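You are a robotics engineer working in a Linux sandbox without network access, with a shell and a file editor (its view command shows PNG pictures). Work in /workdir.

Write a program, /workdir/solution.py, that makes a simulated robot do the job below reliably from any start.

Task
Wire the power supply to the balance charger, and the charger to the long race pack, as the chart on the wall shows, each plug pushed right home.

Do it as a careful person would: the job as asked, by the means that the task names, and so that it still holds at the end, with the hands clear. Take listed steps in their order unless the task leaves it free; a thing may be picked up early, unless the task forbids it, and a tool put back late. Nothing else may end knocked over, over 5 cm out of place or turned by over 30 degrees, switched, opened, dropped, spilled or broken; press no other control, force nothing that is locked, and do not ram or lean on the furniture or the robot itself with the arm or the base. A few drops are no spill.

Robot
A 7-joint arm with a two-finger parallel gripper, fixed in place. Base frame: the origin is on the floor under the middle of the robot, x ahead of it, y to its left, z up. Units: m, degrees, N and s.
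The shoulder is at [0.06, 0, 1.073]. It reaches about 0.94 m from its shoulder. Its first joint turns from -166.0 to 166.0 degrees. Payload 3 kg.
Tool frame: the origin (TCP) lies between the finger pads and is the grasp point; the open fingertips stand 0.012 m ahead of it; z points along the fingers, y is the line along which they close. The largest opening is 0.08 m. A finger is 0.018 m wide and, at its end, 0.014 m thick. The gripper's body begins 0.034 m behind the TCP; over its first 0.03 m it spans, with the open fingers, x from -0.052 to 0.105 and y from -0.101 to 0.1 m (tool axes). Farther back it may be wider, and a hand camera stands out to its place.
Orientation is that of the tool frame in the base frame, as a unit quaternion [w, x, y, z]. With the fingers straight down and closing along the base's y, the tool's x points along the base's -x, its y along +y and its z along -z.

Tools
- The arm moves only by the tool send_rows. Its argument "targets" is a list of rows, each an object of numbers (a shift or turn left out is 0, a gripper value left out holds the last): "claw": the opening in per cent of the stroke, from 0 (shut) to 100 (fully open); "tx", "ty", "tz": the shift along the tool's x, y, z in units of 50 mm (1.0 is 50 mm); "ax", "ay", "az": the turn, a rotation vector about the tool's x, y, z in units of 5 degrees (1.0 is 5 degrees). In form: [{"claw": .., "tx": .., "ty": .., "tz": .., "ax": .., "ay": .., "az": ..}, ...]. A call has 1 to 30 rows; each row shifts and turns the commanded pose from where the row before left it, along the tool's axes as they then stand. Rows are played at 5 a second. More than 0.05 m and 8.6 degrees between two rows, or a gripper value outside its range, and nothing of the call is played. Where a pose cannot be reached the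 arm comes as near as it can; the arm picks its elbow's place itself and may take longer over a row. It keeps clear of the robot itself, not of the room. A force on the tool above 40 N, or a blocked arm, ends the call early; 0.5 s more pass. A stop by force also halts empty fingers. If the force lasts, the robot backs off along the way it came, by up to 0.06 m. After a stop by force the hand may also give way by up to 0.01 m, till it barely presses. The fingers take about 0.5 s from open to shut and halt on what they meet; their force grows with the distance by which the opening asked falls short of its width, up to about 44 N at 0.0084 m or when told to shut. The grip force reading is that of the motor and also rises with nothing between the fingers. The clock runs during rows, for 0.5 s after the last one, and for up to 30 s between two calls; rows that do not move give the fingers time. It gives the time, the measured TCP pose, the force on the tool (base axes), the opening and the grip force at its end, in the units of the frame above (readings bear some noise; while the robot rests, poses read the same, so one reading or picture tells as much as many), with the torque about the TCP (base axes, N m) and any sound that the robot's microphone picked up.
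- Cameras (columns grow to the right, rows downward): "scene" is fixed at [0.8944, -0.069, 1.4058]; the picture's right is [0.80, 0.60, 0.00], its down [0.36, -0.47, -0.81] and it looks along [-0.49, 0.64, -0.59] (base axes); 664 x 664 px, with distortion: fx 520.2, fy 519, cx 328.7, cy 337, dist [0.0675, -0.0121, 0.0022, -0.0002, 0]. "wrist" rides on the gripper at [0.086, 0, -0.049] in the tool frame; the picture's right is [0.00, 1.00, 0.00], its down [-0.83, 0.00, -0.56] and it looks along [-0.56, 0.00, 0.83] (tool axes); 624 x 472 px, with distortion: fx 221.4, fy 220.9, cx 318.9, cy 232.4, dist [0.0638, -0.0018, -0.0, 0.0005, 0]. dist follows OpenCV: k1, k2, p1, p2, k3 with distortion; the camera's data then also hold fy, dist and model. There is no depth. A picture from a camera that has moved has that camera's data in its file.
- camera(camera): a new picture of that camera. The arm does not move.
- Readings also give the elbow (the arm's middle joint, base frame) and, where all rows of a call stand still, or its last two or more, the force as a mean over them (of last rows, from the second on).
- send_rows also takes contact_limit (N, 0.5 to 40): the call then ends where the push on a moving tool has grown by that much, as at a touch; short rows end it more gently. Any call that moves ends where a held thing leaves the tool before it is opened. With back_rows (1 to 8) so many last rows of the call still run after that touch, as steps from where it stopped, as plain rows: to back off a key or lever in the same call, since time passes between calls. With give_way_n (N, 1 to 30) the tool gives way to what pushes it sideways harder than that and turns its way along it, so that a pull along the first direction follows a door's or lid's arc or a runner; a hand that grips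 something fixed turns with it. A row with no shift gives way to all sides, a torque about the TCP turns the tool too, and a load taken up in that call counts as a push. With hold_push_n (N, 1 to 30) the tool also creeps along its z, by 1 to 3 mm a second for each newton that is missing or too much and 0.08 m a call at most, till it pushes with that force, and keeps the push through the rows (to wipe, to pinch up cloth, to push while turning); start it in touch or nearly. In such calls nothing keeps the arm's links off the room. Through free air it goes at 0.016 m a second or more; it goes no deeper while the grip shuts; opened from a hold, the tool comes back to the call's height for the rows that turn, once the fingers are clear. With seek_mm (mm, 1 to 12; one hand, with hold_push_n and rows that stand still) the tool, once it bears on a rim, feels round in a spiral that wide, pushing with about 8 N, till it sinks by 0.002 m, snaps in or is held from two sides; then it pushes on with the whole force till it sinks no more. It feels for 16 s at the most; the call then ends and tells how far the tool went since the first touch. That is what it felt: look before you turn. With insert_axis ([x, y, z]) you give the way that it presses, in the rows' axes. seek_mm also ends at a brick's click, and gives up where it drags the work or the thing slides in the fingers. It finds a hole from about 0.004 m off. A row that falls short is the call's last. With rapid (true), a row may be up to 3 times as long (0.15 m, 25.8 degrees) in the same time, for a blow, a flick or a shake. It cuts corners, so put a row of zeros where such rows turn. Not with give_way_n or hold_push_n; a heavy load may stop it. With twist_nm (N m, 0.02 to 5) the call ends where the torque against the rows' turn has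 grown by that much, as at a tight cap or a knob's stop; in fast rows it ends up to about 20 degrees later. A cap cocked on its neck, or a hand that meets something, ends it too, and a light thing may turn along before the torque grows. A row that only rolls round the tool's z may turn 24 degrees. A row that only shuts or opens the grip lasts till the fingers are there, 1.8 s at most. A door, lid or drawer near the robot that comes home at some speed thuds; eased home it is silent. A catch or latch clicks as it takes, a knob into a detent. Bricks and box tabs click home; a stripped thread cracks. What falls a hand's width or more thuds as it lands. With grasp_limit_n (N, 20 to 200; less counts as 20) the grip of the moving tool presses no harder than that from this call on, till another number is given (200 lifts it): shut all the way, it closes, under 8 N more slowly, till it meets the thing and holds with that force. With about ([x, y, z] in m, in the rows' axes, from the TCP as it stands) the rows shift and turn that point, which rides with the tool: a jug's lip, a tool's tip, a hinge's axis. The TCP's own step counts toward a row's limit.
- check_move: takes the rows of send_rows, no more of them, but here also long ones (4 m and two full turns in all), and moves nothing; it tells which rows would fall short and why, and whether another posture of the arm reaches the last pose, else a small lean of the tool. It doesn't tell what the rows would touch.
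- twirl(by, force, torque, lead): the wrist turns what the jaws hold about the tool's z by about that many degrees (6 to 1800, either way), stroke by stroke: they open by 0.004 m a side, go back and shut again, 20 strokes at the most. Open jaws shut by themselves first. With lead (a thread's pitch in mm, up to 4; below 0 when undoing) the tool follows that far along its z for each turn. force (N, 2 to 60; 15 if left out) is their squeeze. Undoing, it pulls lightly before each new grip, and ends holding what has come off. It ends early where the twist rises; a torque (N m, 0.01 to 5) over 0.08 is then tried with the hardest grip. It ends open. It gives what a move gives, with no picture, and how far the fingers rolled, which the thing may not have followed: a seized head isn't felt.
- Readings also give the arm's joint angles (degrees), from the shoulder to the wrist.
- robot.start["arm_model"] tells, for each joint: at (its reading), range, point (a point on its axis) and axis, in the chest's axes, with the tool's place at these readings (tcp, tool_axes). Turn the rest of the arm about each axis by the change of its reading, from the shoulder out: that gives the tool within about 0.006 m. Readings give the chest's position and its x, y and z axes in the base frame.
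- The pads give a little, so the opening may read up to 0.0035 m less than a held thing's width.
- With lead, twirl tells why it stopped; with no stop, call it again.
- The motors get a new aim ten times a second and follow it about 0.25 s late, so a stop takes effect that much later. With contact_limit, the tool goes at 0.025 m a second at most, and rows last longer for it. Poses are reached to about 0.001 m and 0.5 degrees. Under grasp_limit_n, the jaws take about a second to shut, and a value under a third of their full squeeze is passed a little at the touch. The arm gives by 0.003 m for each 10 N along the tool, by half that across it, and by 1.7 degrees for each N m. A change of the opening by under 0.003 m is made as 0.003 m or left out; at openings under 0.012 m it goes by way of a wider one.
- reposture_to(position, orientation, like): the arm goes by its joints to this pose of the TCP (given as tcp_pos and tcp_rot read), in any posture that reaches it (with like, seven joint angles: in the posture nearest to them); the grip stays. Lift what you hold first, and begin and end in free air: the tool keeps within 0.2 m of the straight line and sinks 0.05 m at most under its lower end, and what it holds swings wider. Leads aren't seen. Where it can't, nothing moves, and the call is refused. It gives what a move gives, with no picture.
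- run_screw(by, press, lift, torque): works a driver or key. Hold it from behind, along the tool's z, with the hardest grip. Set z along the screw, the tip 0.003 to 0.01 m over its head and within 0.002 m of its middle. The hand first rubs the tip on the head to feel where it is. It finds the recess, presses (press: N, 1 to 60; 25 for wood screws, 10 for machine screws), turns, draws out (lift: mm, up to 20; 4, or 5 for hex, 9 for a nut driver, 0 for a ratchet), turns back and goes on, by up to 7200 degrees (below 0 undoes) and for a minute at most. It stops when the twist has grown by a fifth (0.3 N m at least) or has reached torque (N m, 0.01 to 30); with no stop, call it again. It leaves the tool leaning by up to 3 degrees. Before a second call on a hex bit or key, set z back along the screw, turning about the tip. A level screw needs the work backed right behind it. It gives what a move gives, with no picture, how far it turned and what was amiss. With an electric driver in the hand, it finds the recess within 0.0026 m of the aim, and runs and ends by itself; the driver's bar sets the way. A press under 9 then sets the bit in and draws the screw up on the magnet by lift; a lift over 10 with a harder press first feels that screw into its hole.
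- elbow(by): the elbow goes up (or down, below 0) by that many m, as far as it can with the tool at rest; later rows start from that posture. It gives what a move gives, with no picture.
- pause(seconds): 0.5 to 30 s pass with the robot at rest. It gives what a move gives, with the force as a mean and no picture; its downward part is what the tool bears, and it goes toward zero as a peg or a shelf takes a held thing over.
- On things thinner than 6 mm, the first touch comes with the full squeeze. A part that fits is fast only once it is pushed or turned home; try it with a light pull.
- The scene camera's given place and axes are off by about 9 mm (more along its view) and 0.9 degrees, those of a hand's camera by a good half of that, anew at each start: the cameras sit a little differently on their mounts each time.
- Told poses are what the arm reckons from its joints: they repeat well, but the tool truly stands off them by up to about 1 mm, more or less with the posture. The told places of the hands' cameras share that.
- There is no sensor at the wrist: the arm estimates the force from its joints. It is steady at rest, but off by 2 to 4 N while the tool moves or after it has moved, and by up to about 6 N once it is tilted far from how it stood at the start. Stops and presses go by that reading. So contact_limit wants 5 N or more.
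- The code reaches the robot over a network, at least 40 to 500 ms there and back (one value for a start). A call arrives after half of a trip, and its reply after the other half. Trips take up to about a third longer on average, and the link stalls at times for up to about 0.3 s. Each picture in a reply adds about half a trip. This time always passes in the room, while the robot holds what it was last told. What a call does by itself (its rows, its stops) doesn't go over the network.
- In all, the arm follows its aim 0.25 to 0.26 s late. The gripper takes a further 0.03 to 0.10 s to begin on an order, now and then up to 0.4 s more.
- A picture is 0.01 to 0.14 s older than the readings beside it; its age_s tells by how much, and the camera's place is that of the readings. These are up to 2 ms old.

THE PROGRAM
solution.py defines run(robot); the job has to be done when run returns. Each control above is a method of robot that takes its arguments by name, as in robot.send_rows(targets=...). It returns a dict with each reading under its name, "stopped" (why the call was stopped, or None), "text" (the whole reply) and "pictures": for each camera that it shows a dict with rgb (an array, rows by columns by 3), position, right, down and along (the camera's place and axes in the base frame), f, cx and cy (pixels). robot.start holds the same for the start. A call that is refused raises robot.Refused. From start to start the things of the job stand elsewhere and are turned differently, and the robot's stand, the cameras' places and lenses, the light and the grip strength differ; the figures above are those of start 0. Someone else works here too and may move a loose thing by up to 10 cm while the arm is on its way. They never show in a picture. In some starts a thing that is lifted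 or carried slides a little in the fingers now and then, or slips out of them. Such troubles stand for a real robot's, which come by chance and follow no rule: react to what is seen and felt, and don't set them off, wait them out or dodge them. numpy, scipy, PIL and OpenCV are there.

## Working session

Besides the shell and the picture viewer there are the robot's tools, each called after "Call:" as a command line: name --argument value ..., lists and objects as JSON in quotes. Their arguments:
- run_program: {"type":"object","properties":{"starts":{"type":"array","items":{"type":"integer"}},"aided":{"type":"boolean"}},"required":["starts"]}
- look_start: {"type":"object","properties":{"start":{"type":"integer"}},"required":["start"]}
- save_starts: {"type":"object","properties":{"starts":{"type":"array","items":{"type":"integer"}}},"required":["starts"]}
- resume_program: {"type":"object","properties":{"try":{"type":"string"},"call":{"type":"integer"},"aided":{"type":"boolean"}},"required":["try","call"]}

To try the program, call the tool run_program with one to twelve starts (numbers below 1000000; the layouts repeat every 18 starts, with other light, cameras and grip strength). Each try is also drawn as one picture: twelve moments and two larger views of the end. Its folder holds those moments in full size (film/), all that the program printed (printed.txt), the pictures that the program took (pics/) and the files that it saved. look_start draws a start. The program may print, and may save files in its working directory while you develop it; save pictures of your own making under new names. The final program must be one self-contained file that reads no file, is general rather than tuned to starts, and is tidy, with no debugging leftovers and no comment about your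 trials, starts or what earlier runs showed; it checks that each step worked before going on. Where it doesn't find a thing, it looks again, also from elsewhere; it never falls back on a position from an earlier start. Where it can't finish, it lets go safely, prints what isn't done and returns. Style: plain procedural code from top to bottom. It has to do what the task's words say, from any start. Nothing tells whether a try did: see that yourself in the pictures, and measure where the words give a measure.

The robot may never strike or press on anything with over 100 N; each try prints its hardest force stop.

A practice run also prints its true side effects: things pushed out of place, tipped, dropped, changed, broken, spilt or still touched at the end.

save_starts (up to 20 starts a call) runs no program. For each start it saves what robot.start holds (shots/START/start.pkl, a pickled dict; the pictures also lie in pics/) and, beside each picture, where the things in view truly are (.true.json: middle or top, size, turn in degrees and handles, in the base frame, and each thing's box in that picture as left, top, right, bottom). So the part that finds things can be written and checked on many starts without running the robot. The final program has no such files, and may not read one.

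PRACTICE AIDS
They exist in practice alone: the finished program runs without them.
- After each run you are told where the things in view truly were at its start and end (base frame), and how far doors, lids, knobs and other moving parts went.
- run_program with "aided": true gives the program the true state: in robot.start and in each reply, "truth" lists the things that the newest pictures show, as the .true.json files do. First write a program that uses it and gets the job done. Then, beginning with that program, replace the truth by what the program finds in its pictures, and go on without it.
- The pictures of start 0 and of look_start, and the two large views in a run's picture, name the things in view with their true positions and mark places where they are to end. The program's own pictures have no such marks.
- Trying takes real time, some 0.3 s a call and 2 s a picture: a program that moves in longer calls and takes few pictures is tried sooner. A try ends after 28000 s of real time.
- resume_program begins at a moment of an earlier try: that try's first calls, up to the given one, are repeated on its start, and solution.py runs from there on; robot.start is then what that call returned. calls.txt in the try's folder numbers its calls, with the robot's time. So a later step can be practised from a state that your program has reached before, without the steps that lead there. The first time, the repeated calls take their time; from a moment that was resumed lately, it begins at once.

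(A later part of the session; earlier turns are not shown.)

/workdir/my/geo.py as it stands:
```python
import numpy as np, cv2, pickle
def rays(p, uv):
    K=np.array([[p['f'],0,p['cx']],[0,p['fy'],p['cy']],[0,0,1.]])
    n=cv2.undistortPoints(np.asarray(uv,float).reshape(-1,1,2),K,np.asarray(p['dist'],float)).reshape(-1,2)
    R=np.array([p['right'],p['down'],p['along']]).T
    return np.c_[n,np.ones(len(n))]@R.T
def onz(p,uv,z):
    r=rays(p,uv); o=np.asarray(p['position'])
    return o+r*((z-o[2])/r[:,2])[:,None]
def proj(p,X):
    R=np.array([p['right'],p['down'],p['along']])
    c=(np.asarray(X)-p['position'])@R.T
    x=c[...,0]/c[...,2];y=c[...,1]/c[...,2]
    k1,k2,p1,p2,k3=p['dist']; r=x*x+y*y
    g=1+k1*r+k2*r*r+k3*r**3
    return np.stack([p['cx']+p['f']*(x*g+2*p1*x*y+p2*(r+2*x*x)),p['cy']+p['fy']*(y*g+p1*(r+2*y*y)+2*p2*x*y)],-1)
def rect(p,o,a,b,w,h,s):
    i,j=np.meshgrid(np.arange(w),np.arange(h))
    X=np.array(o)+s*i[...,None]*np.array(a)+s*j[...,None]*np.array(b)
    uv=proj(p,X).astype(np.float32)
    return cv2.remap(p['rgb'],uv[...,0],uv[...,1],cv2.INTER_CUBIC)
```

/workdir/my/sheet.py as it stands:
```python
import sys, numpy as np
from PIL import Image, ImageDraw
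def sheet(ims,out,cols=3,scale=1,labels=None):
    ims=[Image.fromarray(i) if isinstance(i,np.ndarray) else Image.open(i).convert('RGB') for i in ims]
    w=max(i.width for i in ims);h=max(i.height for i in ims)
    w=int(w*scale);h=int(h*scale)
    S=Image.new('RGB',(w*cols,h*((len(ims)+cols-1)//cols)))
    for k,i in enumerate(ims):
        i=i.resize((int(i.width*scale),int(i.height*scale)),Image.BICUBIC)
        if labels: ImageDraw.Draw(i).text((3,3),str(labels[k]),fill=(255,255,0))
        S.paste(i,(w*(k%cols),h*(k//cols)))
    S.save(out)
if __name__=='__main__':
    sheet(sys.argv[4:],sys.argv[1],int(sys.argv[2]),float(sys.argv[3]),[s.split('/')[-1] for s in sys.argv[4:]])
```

```bash
cd /workdir; sed -e "s/'stops so far[^']*'//" runs/004_start4/printed.txt | cut -c1-260 | head -90
```

```text
[('red', [0.516, 0.566, 0.755], -83.0, 90), ('red', [0.526, 0.482, 0.755], -83.0, 90), ('bla', [0.55, 0.388, 0.755], -122.0, 90), ('bla', [0.506, 0.316, 0.755], -122.0, 90), ('red', [0.484, 0.232, 0.755], -79.0, 90), ('red', [0.5, 0.149, 0.755], -79.0, 90), ('
go 4.0 [0.5073, 0.5655, 0.8602] [0.001, -0.063, 0.998, 0.0] F [0.7, -0.5, 0.3] M [0.21, -0.02, 0.0] w 0.0227 0.2 None []
go 5.4 [0.5064, 0.5646, 0.7846] [0.001, -0.061, 0.998, -0.001] F [-1.2, -1.5, 0.1] M [0.22, -0.11, -0.11] w 0.0227 0.1 None []
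touch 9.0 [0.5074, 0.5646, 0.7628] [0.001, -0.061, 0.998, 0.0] F [-1.4, -1.5, 1.1] M [0.23, -0.14, -0.01] w 0.0224 0.1 stopped in row 10: the force on the tool changed by as much as was asked; the commanded pose now lies on the row's line, as far along as the 
go 10.1 [0.507, 0.5649, 0.7628] [-0.002, -0.059, 0.998, 0.002] F [-0.8, -1.4, 0.8] M [0.14, -0.13, 0.0] w 0.0227 0.1 None []
shut 12.0 [0.5071, 0.5649, 0.7629] [-0.002, -0.058, 0.998, 0.002] F [-0.8, -1.3, 0.8] M [0.12, -0.13, 0.01] w 0.011 36.1 None ['mean force: [-0.84, -1.38, 0.94]']
go 13.8 [0.5068, 0.5649, 0.8197] [-0.003, -0.063, 0.998, -0.001] F [-1.3, -1.6, -0.3] M [0.11, -0.22, -0.05] w 0.011 36.0 None []
go 16.1 [0.5458, 0.4577, 0.8003] [0.003, -0.001, 1.0, -0.001] F [-1.6, -0.1, 0.5] M [0.07, -0.1, -0.01] w 0.011 36.0 None []
go 17.2 [0.5536, 0.4556, 0.799] [-0.001, 0.003, 1.0, 0.001] F [-1.1, -0.7, 0.6] M [0.08, -0.09, 0.04] w 0.011 36.3 None []
('red', [0.563, 0.455, 0.791], -90.0, 90)
in 20.1 [0.5601, 0.4559, 0.7993] [-0.002, 0.0, 1.0, 0.0] F [-2.3, -4.5, 0.8] M [0.18, -0.01, -0.11] w 0.011 35.8 None []
in0.027 22.0 [0.5636, 0.4558, 0.7991] [0.002, 0.002, 1.0, -0.002] F [-6.1, -5.3, 0.2] M [0.09, -0.11, -0.14] w 0.011 35.6 None []
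in0.024 23.7 [0.5674, 0.4557, 0.7994] [0.002, 0.002, 1.0, 0.0] F [-4.6, -5.1, -0.8] M [0.09, -0.14, -0.05] w 0.011 36.5 None []
in0.021 25.3 [0.5684, 0.4558, 0.7997] [-0.005, 0.0, 1.0, -0.003] F [-10.5, -11.8, 2.6] M [0.0, -0.09, -0.36] w 0.011 36.6 None []
in0.018 27.2 [0.5704, 0.4559, 0.7991] [0.0, 0.003, 1.0, 0.001] F [-18.7, -15.9, 5.5] M [-0.13, -0.09, -0.35] w 0.011 36.3 None []
in0.016 29.4 [0.5742, 0.4557, 0.7998] [0.0, 0.001, 1.0, 0.0] F [-5.4, -4.7, 4.1] M [0.04, -0.22, -0.05] w 0.011 35.7 stopped in row 5: the force on the tool passed its limit at 40 N (the readings are from after the stop); the commanded pose is now the measured
in0.014 30.9 [0.5743, 0.4558, 0.7998] [-0.001, 0.001, 1.0, 0.0] F [-13.7, -8.4, 6.9] M [0.05, -0.32, -0.1] w 0.011 36.0 None []
in0.012 32.7 [0.5744, 0.4557, 0.7997] [0.0, 0.001, 1.0, 0.0] F [-2.7, -3.2, 3.0] M [0.12, -0.12, -0.08] w 0.011 36.6 stopped in row 5: the force on the tool passed its limit at 40 N (the readings are from after the stop); the commanded pose is now the measured
('red', [0.583, 0.455, 0.792], -90.0, 90)
open 35.4 [0.575, 0.4563, 0.7999] [-0.003, 0.002, 1.0, 0.002] F [-1.4, -2.5, 2.9] M [0.14, -0.14, -0.11] w 0.0198 0.2 None ['mean force: [-1.82, -2.93, 3.03]', ]
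go 37.4 [0.5752, 0.4563, 0.829] [-0.004, 0.001, 1.0, 0.002] F [-0.8, -0.2, -0.3] M [-0.01, -0.07, -0.14] w 0.0198 0.1 None []
go 38.7 [0.5445, 0.4559, 0.8793] [-0.003, 0.001, 1.0, 0.002] F [-0.9, -1.0, 0.2] M [0.07, -0.11, -0.04] w 0.0198 0.0 None []
[('red', [0.583, 0.455, 0.792], -91.0, 90), ('red', [0.526, 0.481, 0.756], -73.0, 90), ('bla', [0.55, 0.388, 0.755], -122.0, 90), ('bla', [0.506, 0.316, 0.755], -122.0, 90), ('red', [0.484, 0.232, 0.755], -79.0, 90), ('red', [0.5, 0.149, 0.755], -79.0, 90), ('
go 41.4 [0.5178, 0.4788, 0.8601] [0.0, -0.148, 0.989, -0.001] F [-0.6, -1.3, 0.0] M [0.16, -0.13, -0.06] w 0.0229 0.1 None []
go 43.0 [0.5177, 0.4787, 0.7866] [0.0, -0.146, 0.989, -0.001] F [-0.9, -1.2, 1.6] M [0.25, -0.04, 0.03] w 0.0229 0.2 None []
touch 45.9 [0.519, 0.4779, 0.7729] [0.002, -0.146, 0.989, -0.003] F [0.0, -1.5, 2.7] M [0.05, -0.12, -0.01] w 0.0231 0.1 stopped in row 7: the force on the tool changed by as much as was asked; the commanded pose now lies on the row's line, as far along as the
go 46.9 [0.5185, 0.4786, 0.7673] [0.006, -0.15, 0.989, 0.002] F [1.7, -4.6, 8.5] M [0.13, -0.31, -0.01] w 0.0233 1.4 None []
shut 48.9 [0.5198, 0.477, 0.7706] [0.004, -0.148, 0.989, -0.001] F [0.7, -10.8, 17.4] M [0.07, -0.3, 0.03] w 0.0099 35.3 None ['mean force: [1.88, -7.32, 12.69]', ]
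go 51.0 [0.5136, 0.4797, 0.8114] [-0.003, -0.149, 0.989, 0.006] F [-1.8, -2.0, -0.1] M [0.25, -0.22, -0.06] w 0.0015 36.6 None []
go 54.5 [0.54, 0.3842, 0.8105] [0.009, -0.051, 0.998, 0.025] F [2.3, 13.4, -1.0] M [0.41, -0.05, 0.05] w 0.0013 35.9 stopped in row 6: the force on the tool passed its limit at 51 N (the readings are from after the stop); the commanded pose is now the measured
go 56.8 [0.5435, 0.3821, 0.8103] [0.015, -0.039, 0.999, 0.031] F [0.3, 16.4, -1.8] M [0.39, -0.21, -0.04] w 0.0013 36.1 stopped in row 3: the force on the tool passed its limit at 47 N (the readings are from after the stop); the commanded pose is now the measu
('red', [0.553, 0.498, 0.755], 154.0, 90)
in 61.8 [0.5433, 0.3869, 0.8108] [0.012, -0.034, 0.999, 0.028] F [0.1, 11.7, -0.6] M [0.44, -0.24, 0.01] w 0.0009 35.8 stopped in row 6: the force on the tool changed by as much as was asked; the commanded pose now lies on the row's line, as far along as the t
in0.027 75.5 [0.5492, 0.3722, 0.8115] [0.014, -0.028, 0.999, 0.035] F [1.3, 19.5, -1.0] M [0.31, -0.16, -0.1] w 0.0 32.9 stopped in row 20: the force on the tool passed its limit at 40 N (the readings are from after the stop); the commanded pose is now the mea
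in0.024 89.0 [0.5526, 0.3608, 0.8095] [0.014, -0.028, 0.999, 0.042] F [-1.3, 29.5, -2.3] M [0.57, -0.21, 0.01] w 0.0 32.8 None []
in0.021 95.7 [0.5572, 0.351, 0.8092] [0.012, -0.023, 0.999, 0.038] F [-0.5, -1.0, -0.5] M [0.18, -0.13, -0.02] w 0.0 26.1 None []
in0.018 107.8 [0.5732, 0.3048, 0.7997] [-0.004, -0.002, 1.0, -0.002] F [-1.1, -1.5, -0.6] M [0.22, -0.06, -0.02] w 0.0 26.2 None []
in0.016 109.3 [0.5748, 0.3035, 0.7996] [0.002, 0.003, 1.0, 0.0] F [-2.4, -1.5, 1.0] M [0.24, -0.29, 0.02] w 0.0 25.9 None []
in0.014 110.8 [0.5767, 0.3039, 0.7996] [0.003, -0.002, 1.0, 0.003] F [-4.6, -1.5, 1.9] M [0.32, -0.42, 0.14] w 0.0 26.3 None []
in0.012 112.2 [0.5793, 0.3039, 0.8001] [0.0, -0.001, 1.0, -0.001] F [-1.8, -0.9, 2.4] M [0.41, -0.25, -0.04] w 0.0 26.4 None []
('red', [0.561, 0.492, 0.755], 117.0, 90)
open 114.7 [0.5795, 0.3039, 0.8001] [-0.001, -0.002, 1.0, 0.0] F [-2.4, -2.6, 2.8] M [0.51, -0.26, -0.03] w 0.02 0.0 None ['mean force: [-2.39, -2.27, 2.74]', ]
go 116.7 [0.5794, 0.3035, 0.8281] [-0.003, 0.0, 1.0, -0.004] F [-1.2, -2.2, -0.3] M [0.26, -0.08, -0.05] w 0.02 0.0 None []
go 118.0 [0.5497, 0.3039, 0.8801] [-0.001, 0.0, 1.0, -0.001] F [-0.4, -2.2, -1.3] M [0.12, -0.03, -0.04] w 0.02 0.0 None []
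[('red', [0.561, 0.472, 0.758], 158.0, 74), ('red', [0.561, 0.492, 0.755], 117.0, 90), ('bla', [0.551, 0.388, 0.755], -121.0, 90), ('bla', [0.506, 0.316, 0.755], -122.0, 90), ('red', [0.484, 0.232, 0.755], -79.0, 90), ('red', [0.5, 0.149, 0.755], -79.0, 90), (
go 121.0 [0.543, 0.3926, 0.8608] [-0.002, 0.269, 0.963, 0.001] F [-0.9, -1.7, 0.1] M [0.14, -0.08, 0.0] w 0.0231 0.1 None []
go 122.8 [0.5457, 0.3949, 0.7996] [0.003, 0.265, 0.964, 0.007] F [-1.2, -1.0, 1.5] M [0.12, -0.19, 0.01] w 0.0231 0.0 stopped in row 3: the force on the tool passed its limit at 41 N (the readings are from after the stop); the commanded pose is now the measure
touch 124.7 [0.546, 0.3951, 0.7997] [0.001, 0.266, 0.964, 0.004] F [-1.3, -0.5, 1.4] M [0.06, -0.09, 0.0] w 0.0231 0.1 stopped in row 2: the force on the tool changed by as much as was asked; the commanded pose now lies on the row's line, as far along as the t
go 126.2 [0.5483, 0.397, 0.7957] [0.026, 0.264, 0.963, 0.051] F [-1.3, -1.7, 0.8] M [0.03, -0.15, -0.1] w 0.0231 0.0 stopped in row 2: the force on the tool passed its limit at 47 N (the readings are from after the stop); the commanded pose is now the measured
shut 128.1 [0.5486, 0.3975, 0.7944] [0.024, 0.263, 0.964, 0.04] F [-0.8, -1.7, 2.2] M [0.29, -0.1, -0.04] w 0.0 27.7 None ['mean force: [-0.29, -1.1, 2.42]', ]
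go 129.7 [0.5437, 0.392, 0.8192] [-0.004, 0.271, 0.963, -0.003] F [-1.2, -1.0, -0.8] M [0.09, -0.11, -0.03] w 0.0 27.8 None []
go 132.2 [0.546, 0.4174, 0.7999] [0.0, -0.003, 1.0, 0.001] F [-0.6, -1.4, 0.3] M [0.14, -0.13, 0.02] w 0.0 28.6 None []
go 133.3 [0.5528, 0.4167, 0.7995] [-0.001, -0.002, 1.0, 0.001] F [-1.8, -0.9, -0.5] M [0.01, -0.2, -0.07] w 0.0 28.3 None []
('bla', [0.551, 0.388, 0.755], -121.0, 90)
in 136.3 [0.5611, 0.4168, 0.7994] [0.002, 0.001, 1.0, 0.0] F [-0.7, -1.1, 0.6] M [0.03, -0.12, 0.0] w 0.0 28.1 None []
in0.027 137.8 [0.5639, 0.417, 0.7998] [0.002, 0.001, 1.0, -0.001] F [-1.0, -0.8, 1.1] M [0.0, -0.18, -0.08] w 0.0 28.1 None []
in0.024 139.5 [0.5676, 0.4169, 0.7993] [-0.002, 0.001, 1.0, 0.002] F [-0.3, -2.4, 0.4] M [0.15, -0.11, -0.07] w 0.0 27.6 None []
in0.021 141.0 [0.5695, 0.4158, 0.7995] [0.0, 0.001, 1.0, -0.004] F [-1.0, -0.9, 0.0] M [0.03, -0.11, -0.1] w 0.0 27.5 None []
in0.018 142.7 [0.5733, 0.4166, 0.7995] [0.002, 0.001, 1.0, -0.001] F [-1.9, -1.5, 0.7] M [0.16, -0.11, 0.01] w 0.0 28.1 None []
in0.016 144.0 [0.5749, 0.4175, 0.7996] [-0.001, -0.003, 1.0, 0.001] F [-2.1, -1.4, 0.2] M [0.05, -0.19, -0.09] w 0.0 27.4 None []
in0.014 145.5 [0.577, 0.4162, 0.8002] [-0.001, 0.002, 1.0, 0.001] F [-0.6, -2.2, 1.2] M [0.23, -0.11, -0.01] w 0.0 28.3 None []
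in0.012 147.0 [0.5785, 0.417, 0.8003] [0.001, -0.003, 1.0, 0.0] F [-2.3, -1.8, 3.4] M [-0.04, -0.19, -0.16] w 0.0 27.6 None []
('bla', [0.551, 0.388, 0.755], -121.0, 90)
open 149.6 [0.5787, 0.417, 0.8003] [0.002, -0.003, 1.0, 0.0] F [-0.4, -0.9, 2.6] M [0.01, -0.09, -0.13] w 0.02 0.1 None ['mean force: [-1.07, -1.44, 2.87]', ]
go 151.5 [0.5788, 0.4165, 0.8284] [0.001, -0.003, 1.0, 0.0] F [-0.6, -1.8, -0.8] M [0.17, -0.09, -0.03] w 0.02 0.1 None []
go 152.8 [0.5494, 0.4172, 0.8798] [0.002, -0.003, 1.0, 0.0] F [-1.3, -1.8, -0.5] M [0.27, -0.25, -0.04] w 0.02 0.0 None []
[('red', [0.561, 0.472, 0.758], 158.0, 74), ('red', [0.561, 0.492, 0.755], 117.0, 90), ('bla', [0.551, 0.388, 0.755], -121.0, 90), ('bla', [0.506, 0.316, 0.755], -122.0, 90), ('red', [0.484, 0.232, 0.755], -79.0, 90), ('red', [0.5, 0.149, 0.755], -79.0, 90), (
go 155.9 [0.4975, 0.3209, 0.861] [-0.001, 0.277, 0.961, -0.001] F [-0.8, -1.0, 0.2] M [0.14, -0.14, 0.0] w 0.0231 0.1 None []
go 157.5 [0.499, 0.321, 0.7848] [-0.002, 0.276, 0.961, 0.0] F [-0.6, -1.2, 0.6] M [0.02, -0.08, 0.04] w 0.0231 0.2 None []
touch 161.0 [0.4991, 0.3206, 0.7629] [0.004, 0.276, 0.961, 0.003] F [-0.8, -0.6, 1.1] M [0.15, -0.08, -0.08] w 0.0231 0.1 stopped in row 10: the force on the tool changed by as much as was asked; the commanded pose now lies on the row's line, as far along as t
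go 162.1 [0.4984, 0.321, 0.7628] [-0.002, 0.276, 0.961, 0.0] F [-1.2, -1.9, 0.4] M [0.25, -0.17, -0.01] w 0.0231 0.1 None []
shut 164.1 [0.4981, 0.3206, 0.7628] [-0.002, 0.276, 0.961, 0.0] F [-0.7, -1.5, 0.3] M [0.13, -0.09, -0.12] w 0.011 36.4 None ['mean force: [-0.82, -1.57, 0.39]', ]
go 165.9 [0.498, 0.3207, 0.8199] [-0.002, 0.276, 0.961, -0.001] F [-0.6, -1.3, -1.1] M [0.1, -0.16, -0.14] w 0.011 36.1 None []
go 168.5 [0.5461, 0.2661, 0.7994] [0.002, -0.001, 1.0, -0.001] F [-1.4, -1.7, -1.0] M [0.16, -0.11, -0.01] w 0.011 35.6 None []
go 169.7 [0.5528, 0.2658, 0.7995] [0.003, 0.001, 1.0, -0.001] F [-1.7, -1.2, 0.5] M [0.05, -0.15, -0.01] w 0.011 36.5 None []
('bla', [0.561, 0.265, 0.793], -90.0, 91)
in 172.9 [0.561, 0.2647, 0.7993] [-0.003, 0.001, 1.0, 0.001] F [-2.3, -2.8, -1.0] M [0.1, 0.01, -0.13] w 0.011 36.3 None []
in0.027 174.6 [0.5628, 0.2647, 0.7991] [-0.002, 0.0, 1.0, -0.002] F [-5.3, -5.2, -1.6] M [0.05, -0.08, -0.14] w 0.011 36.0 None []
in0.024 176.5 [0.5676, 0.2647, 0.7992] [-0.003, 0.0, 1.0, -0.001] F [-4.1, -6.3, -1.7] M [0.17, -0.03, -0.2] w 0.011 36.3 None []
in0.021 177.9 [0.5685, 0.2649, 0.7988] [0.001, 0.004, 1.0, -0.002] F [-7.3, -9.0, -1.7] M [0.12, -0.04, -0.27] w 0.011 36.1 None []
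in0.018 179.8 [0.5708, 0.2646, 0.7989] [0.0, -0.003, 1.0, 0.001] F [-14.2, -11.4, -2.7] M [0.03, -0.03, -0.22] w 0.011 36.0 None []
in0.016 181.9 [0.575, 0.2645, 0.7994] [-0.003, 0.003, 1.0, 0.001] F [-11.5, -11.8, -1.1] M [0.08, 0.01, -0.27] w 0.011 36.2 None ['heard: snap', ]
in0.014 183.4 [0.5749, 0.2645, 0.7993] [0.001, 0.001, 1.0, -0.001] F [-21.0, -17.3, 3.4] M [-0.05, -0.11, -0.34] w 0.011 35.9 None []
in0.012 185.3 [0.575, 0.2646, 0.7993] [-0.001, 0.0, 1.0, -0.003] F [-29.9, -18.4, 5.1] M [-0.09, -0.1, -0.35] w 0.011 36.2 None []
('bla', [0.584, 0.264, 0.792], -91.0, 90)
open 188.6 [0.575, 0.2643, 0.7993] [-0.001, 0.0, 1.0, -0.003] F [-1.3, -1.2, 0.2] M [0.01, -0.24, -0.02] w 0.0198 0.1 None ['mean force: [-1.22, -1.31, 0.2]', ]
go 190.7 [0.5811, 0.2722, 0.8285] [0.002, -0.005, 1.0, 0.006] F [-8.3, -1.4, -6.2] M [0.3, 0.05, -0.23] w 0.0198 0.1 None []
go 192.1 [0.5478, 0.2636, 0.8828] [0.003, -0.003, 1.0, -0.004] F [-0.8, -1.0, 0.0] M [0.02, -0.08, 0.04] w 0.0198 0.1 None []
[('red', [0.561, 0.471, 0.758], 135.0, 72), ('red', [0.561, 0.491, 0.755], 117.0, 90), ('bla', [0.555, 0.39, 0.755], -79.0, 90), ('bla', [0.583, 0.264, 0.792], -90.0, 90), ('red', [0.484, 0.232, 0.755], -79.0, 90), ('red', [0.5, 0.149, 0.755], -79.0, 90), ('wh
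```

View /workdir/runs/004_start4/film.png

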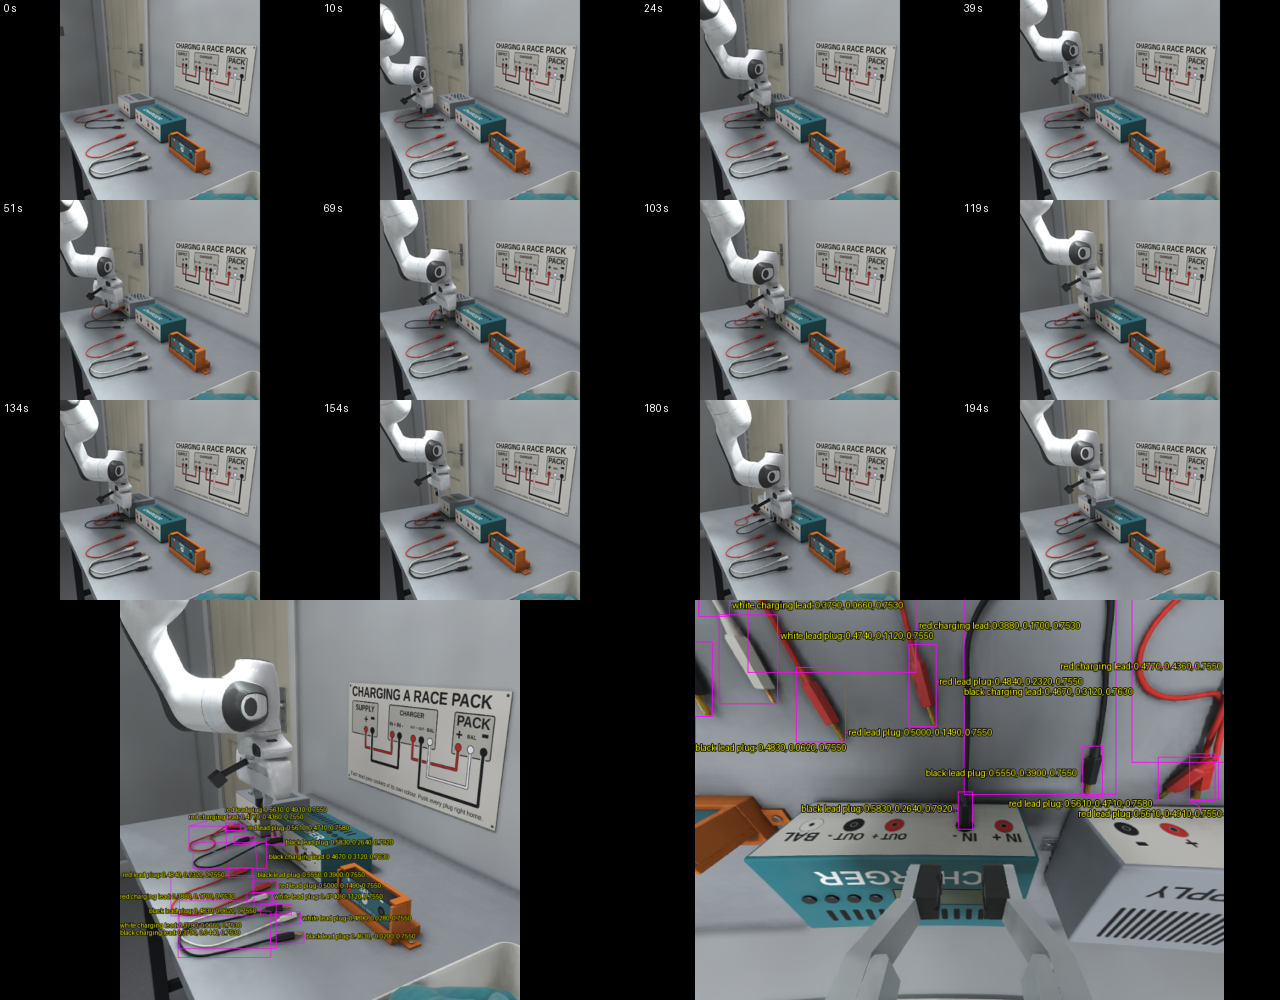

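```bash
cd /workdir; grep -n heard runs/004_start4/printed.txt | cut -c1-30,100-600; ls runs/004_start4/pics/*wrist.png | head -16 | xargs python3 my/sheet.py my/z.png 4 0.8; python3 -c "
from PIL import Image
import glob
f=sorted(glob.glob('runs/004_start4/pics/*scene.png')); print(f)
import sys; sys.path.insert(0,'my')
from sheet import sheet
import numpy as np
sheet([np.array(Image.open(x).convert('RGB').crop((0,120,330,450))) for x in f[2:5]],'my/z2.png',3,2)
"
```

```text
16:in0.016 29.4 [0.5742, 0.455 -0.05] w 0.011 35.7 stopped in row 5: the force on the tool passed its limit at 40 N (the readings are from after the stop); the commanded pose is now the measured one ['heard: snap', 'stops so far: 1, the hardest at 40 N', 'stopped in row 5: the force on the tool passed its limit at 40 N (the readings are from after the stop); the commanded pose is now the measured one']
82:in0.016 181.9 [0.575, 0.264, 0.01, -0.27] w 0.011 36.2 None ['heard: snap', 'stops so far: 10, the hardest at 51 N']
['runs/004_start4/pics/000_scene.png', 'runs/004_start4/pics/001_scene.png', 'runs/004_start4/pics/018_scene.png', 'runs/004_start4/pics/030_scene.png', 'runs/004_start4/pics/037_scene.png', 'runs/004_start4/pics/054_scene.png', 'runs/004_start4/pics/078_scene.png', 'runs/004_start4/pics/084_scene.png', 'runs/004_start4/pics/100_scene.png', 'runs/004_start4/pics/111_scene.png', 'runs/004_start4/pics/117_scene.png', 'runs/004_start4/pics/132_scene.png', 'runs/004_start4/pics/143_scene.png', 'runs/004_start4/pics/149_scene.png']
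```

View /workdir/my/z.png

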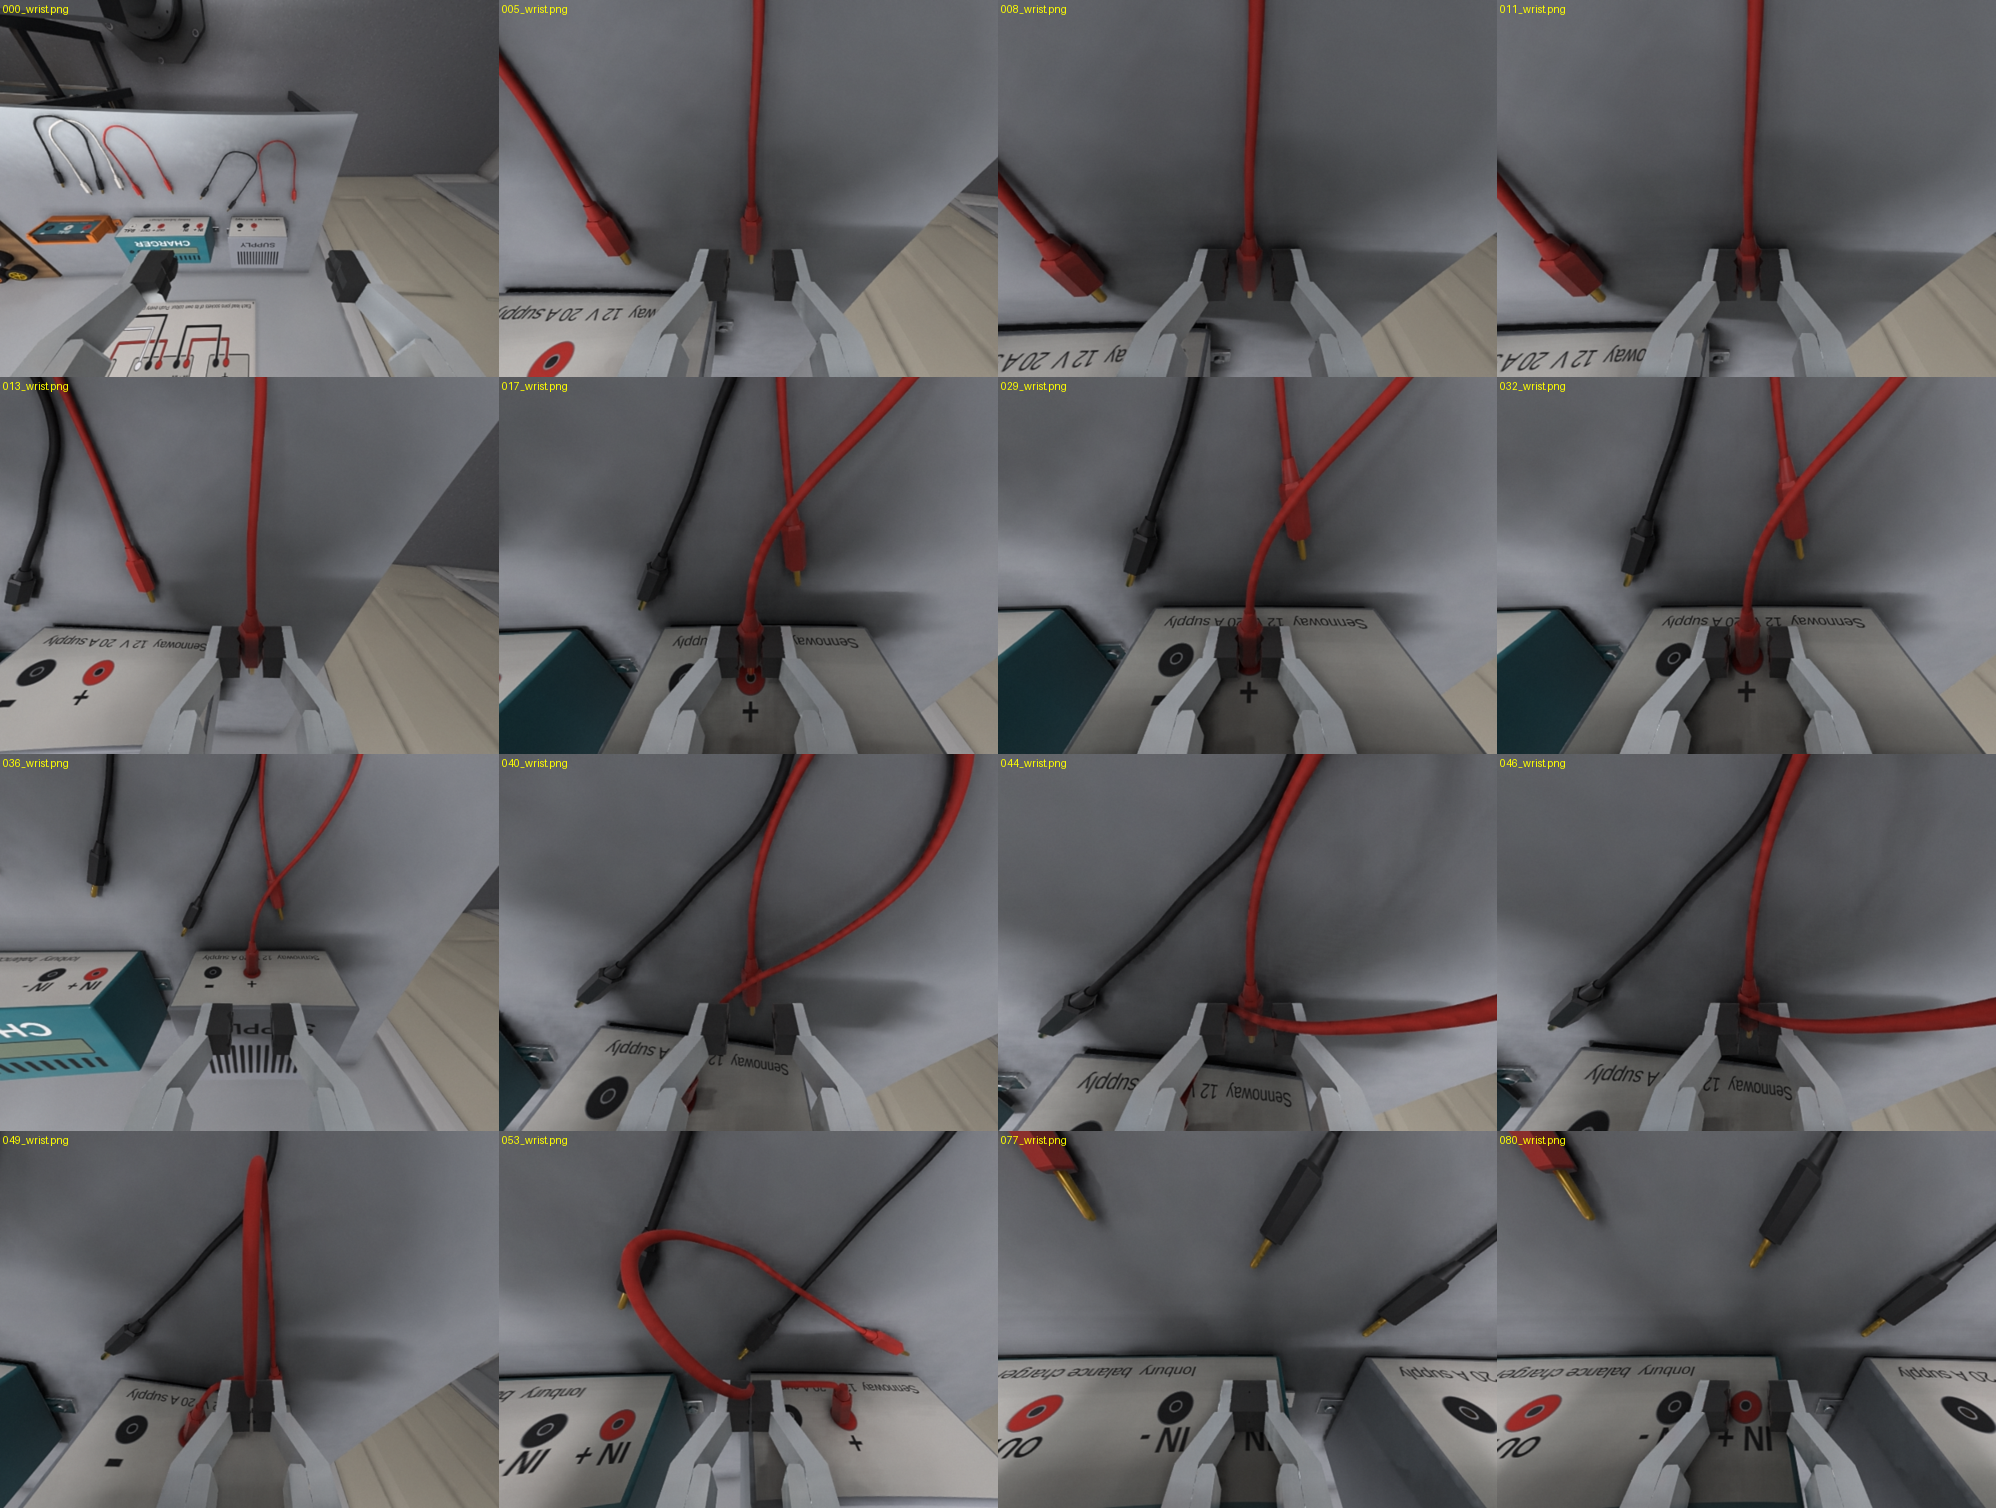

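View /workdir/my/z2.png

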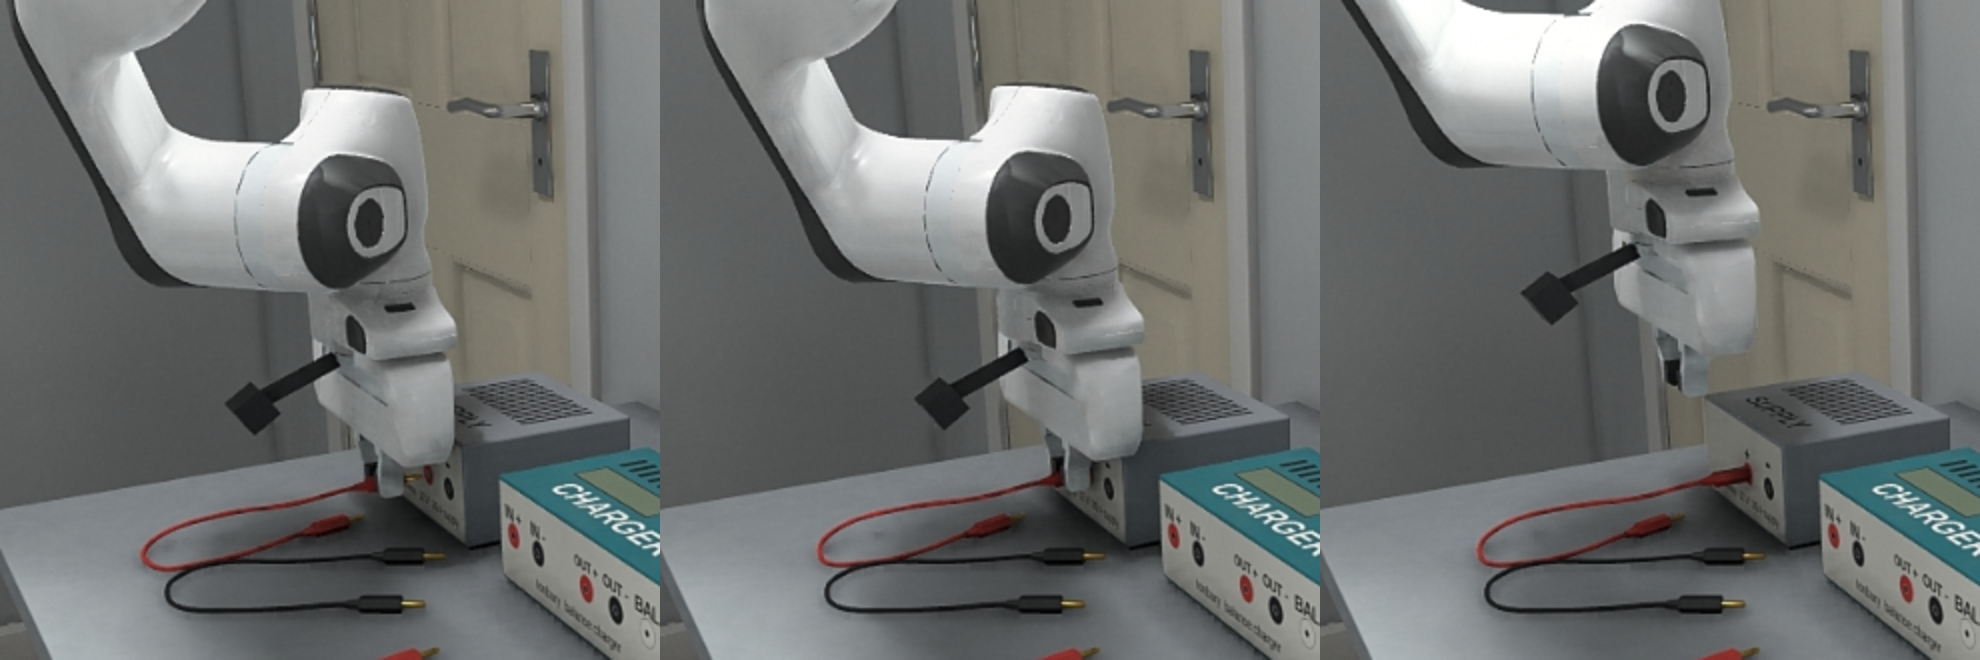

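```bash
cd /workdir; python3 -c "
import sys; sys.path.insert(0,'my')
from geo import *
from sheet import sheet
import json
ims=[]
for i in range(18):
    d=pickle.load(open(f'shots/{i}/start.pkl','rb'))
    p=d['pictures']['scene']
    im=rect(p,[-0.1,1.0,0.827],[1,0,0],[0,-1,0],450,550,0.002)
    ims.append(im)
sheet(ims,'my/z.png',6,0.72,list(range(18)))
"
```

```text
(no output)
```

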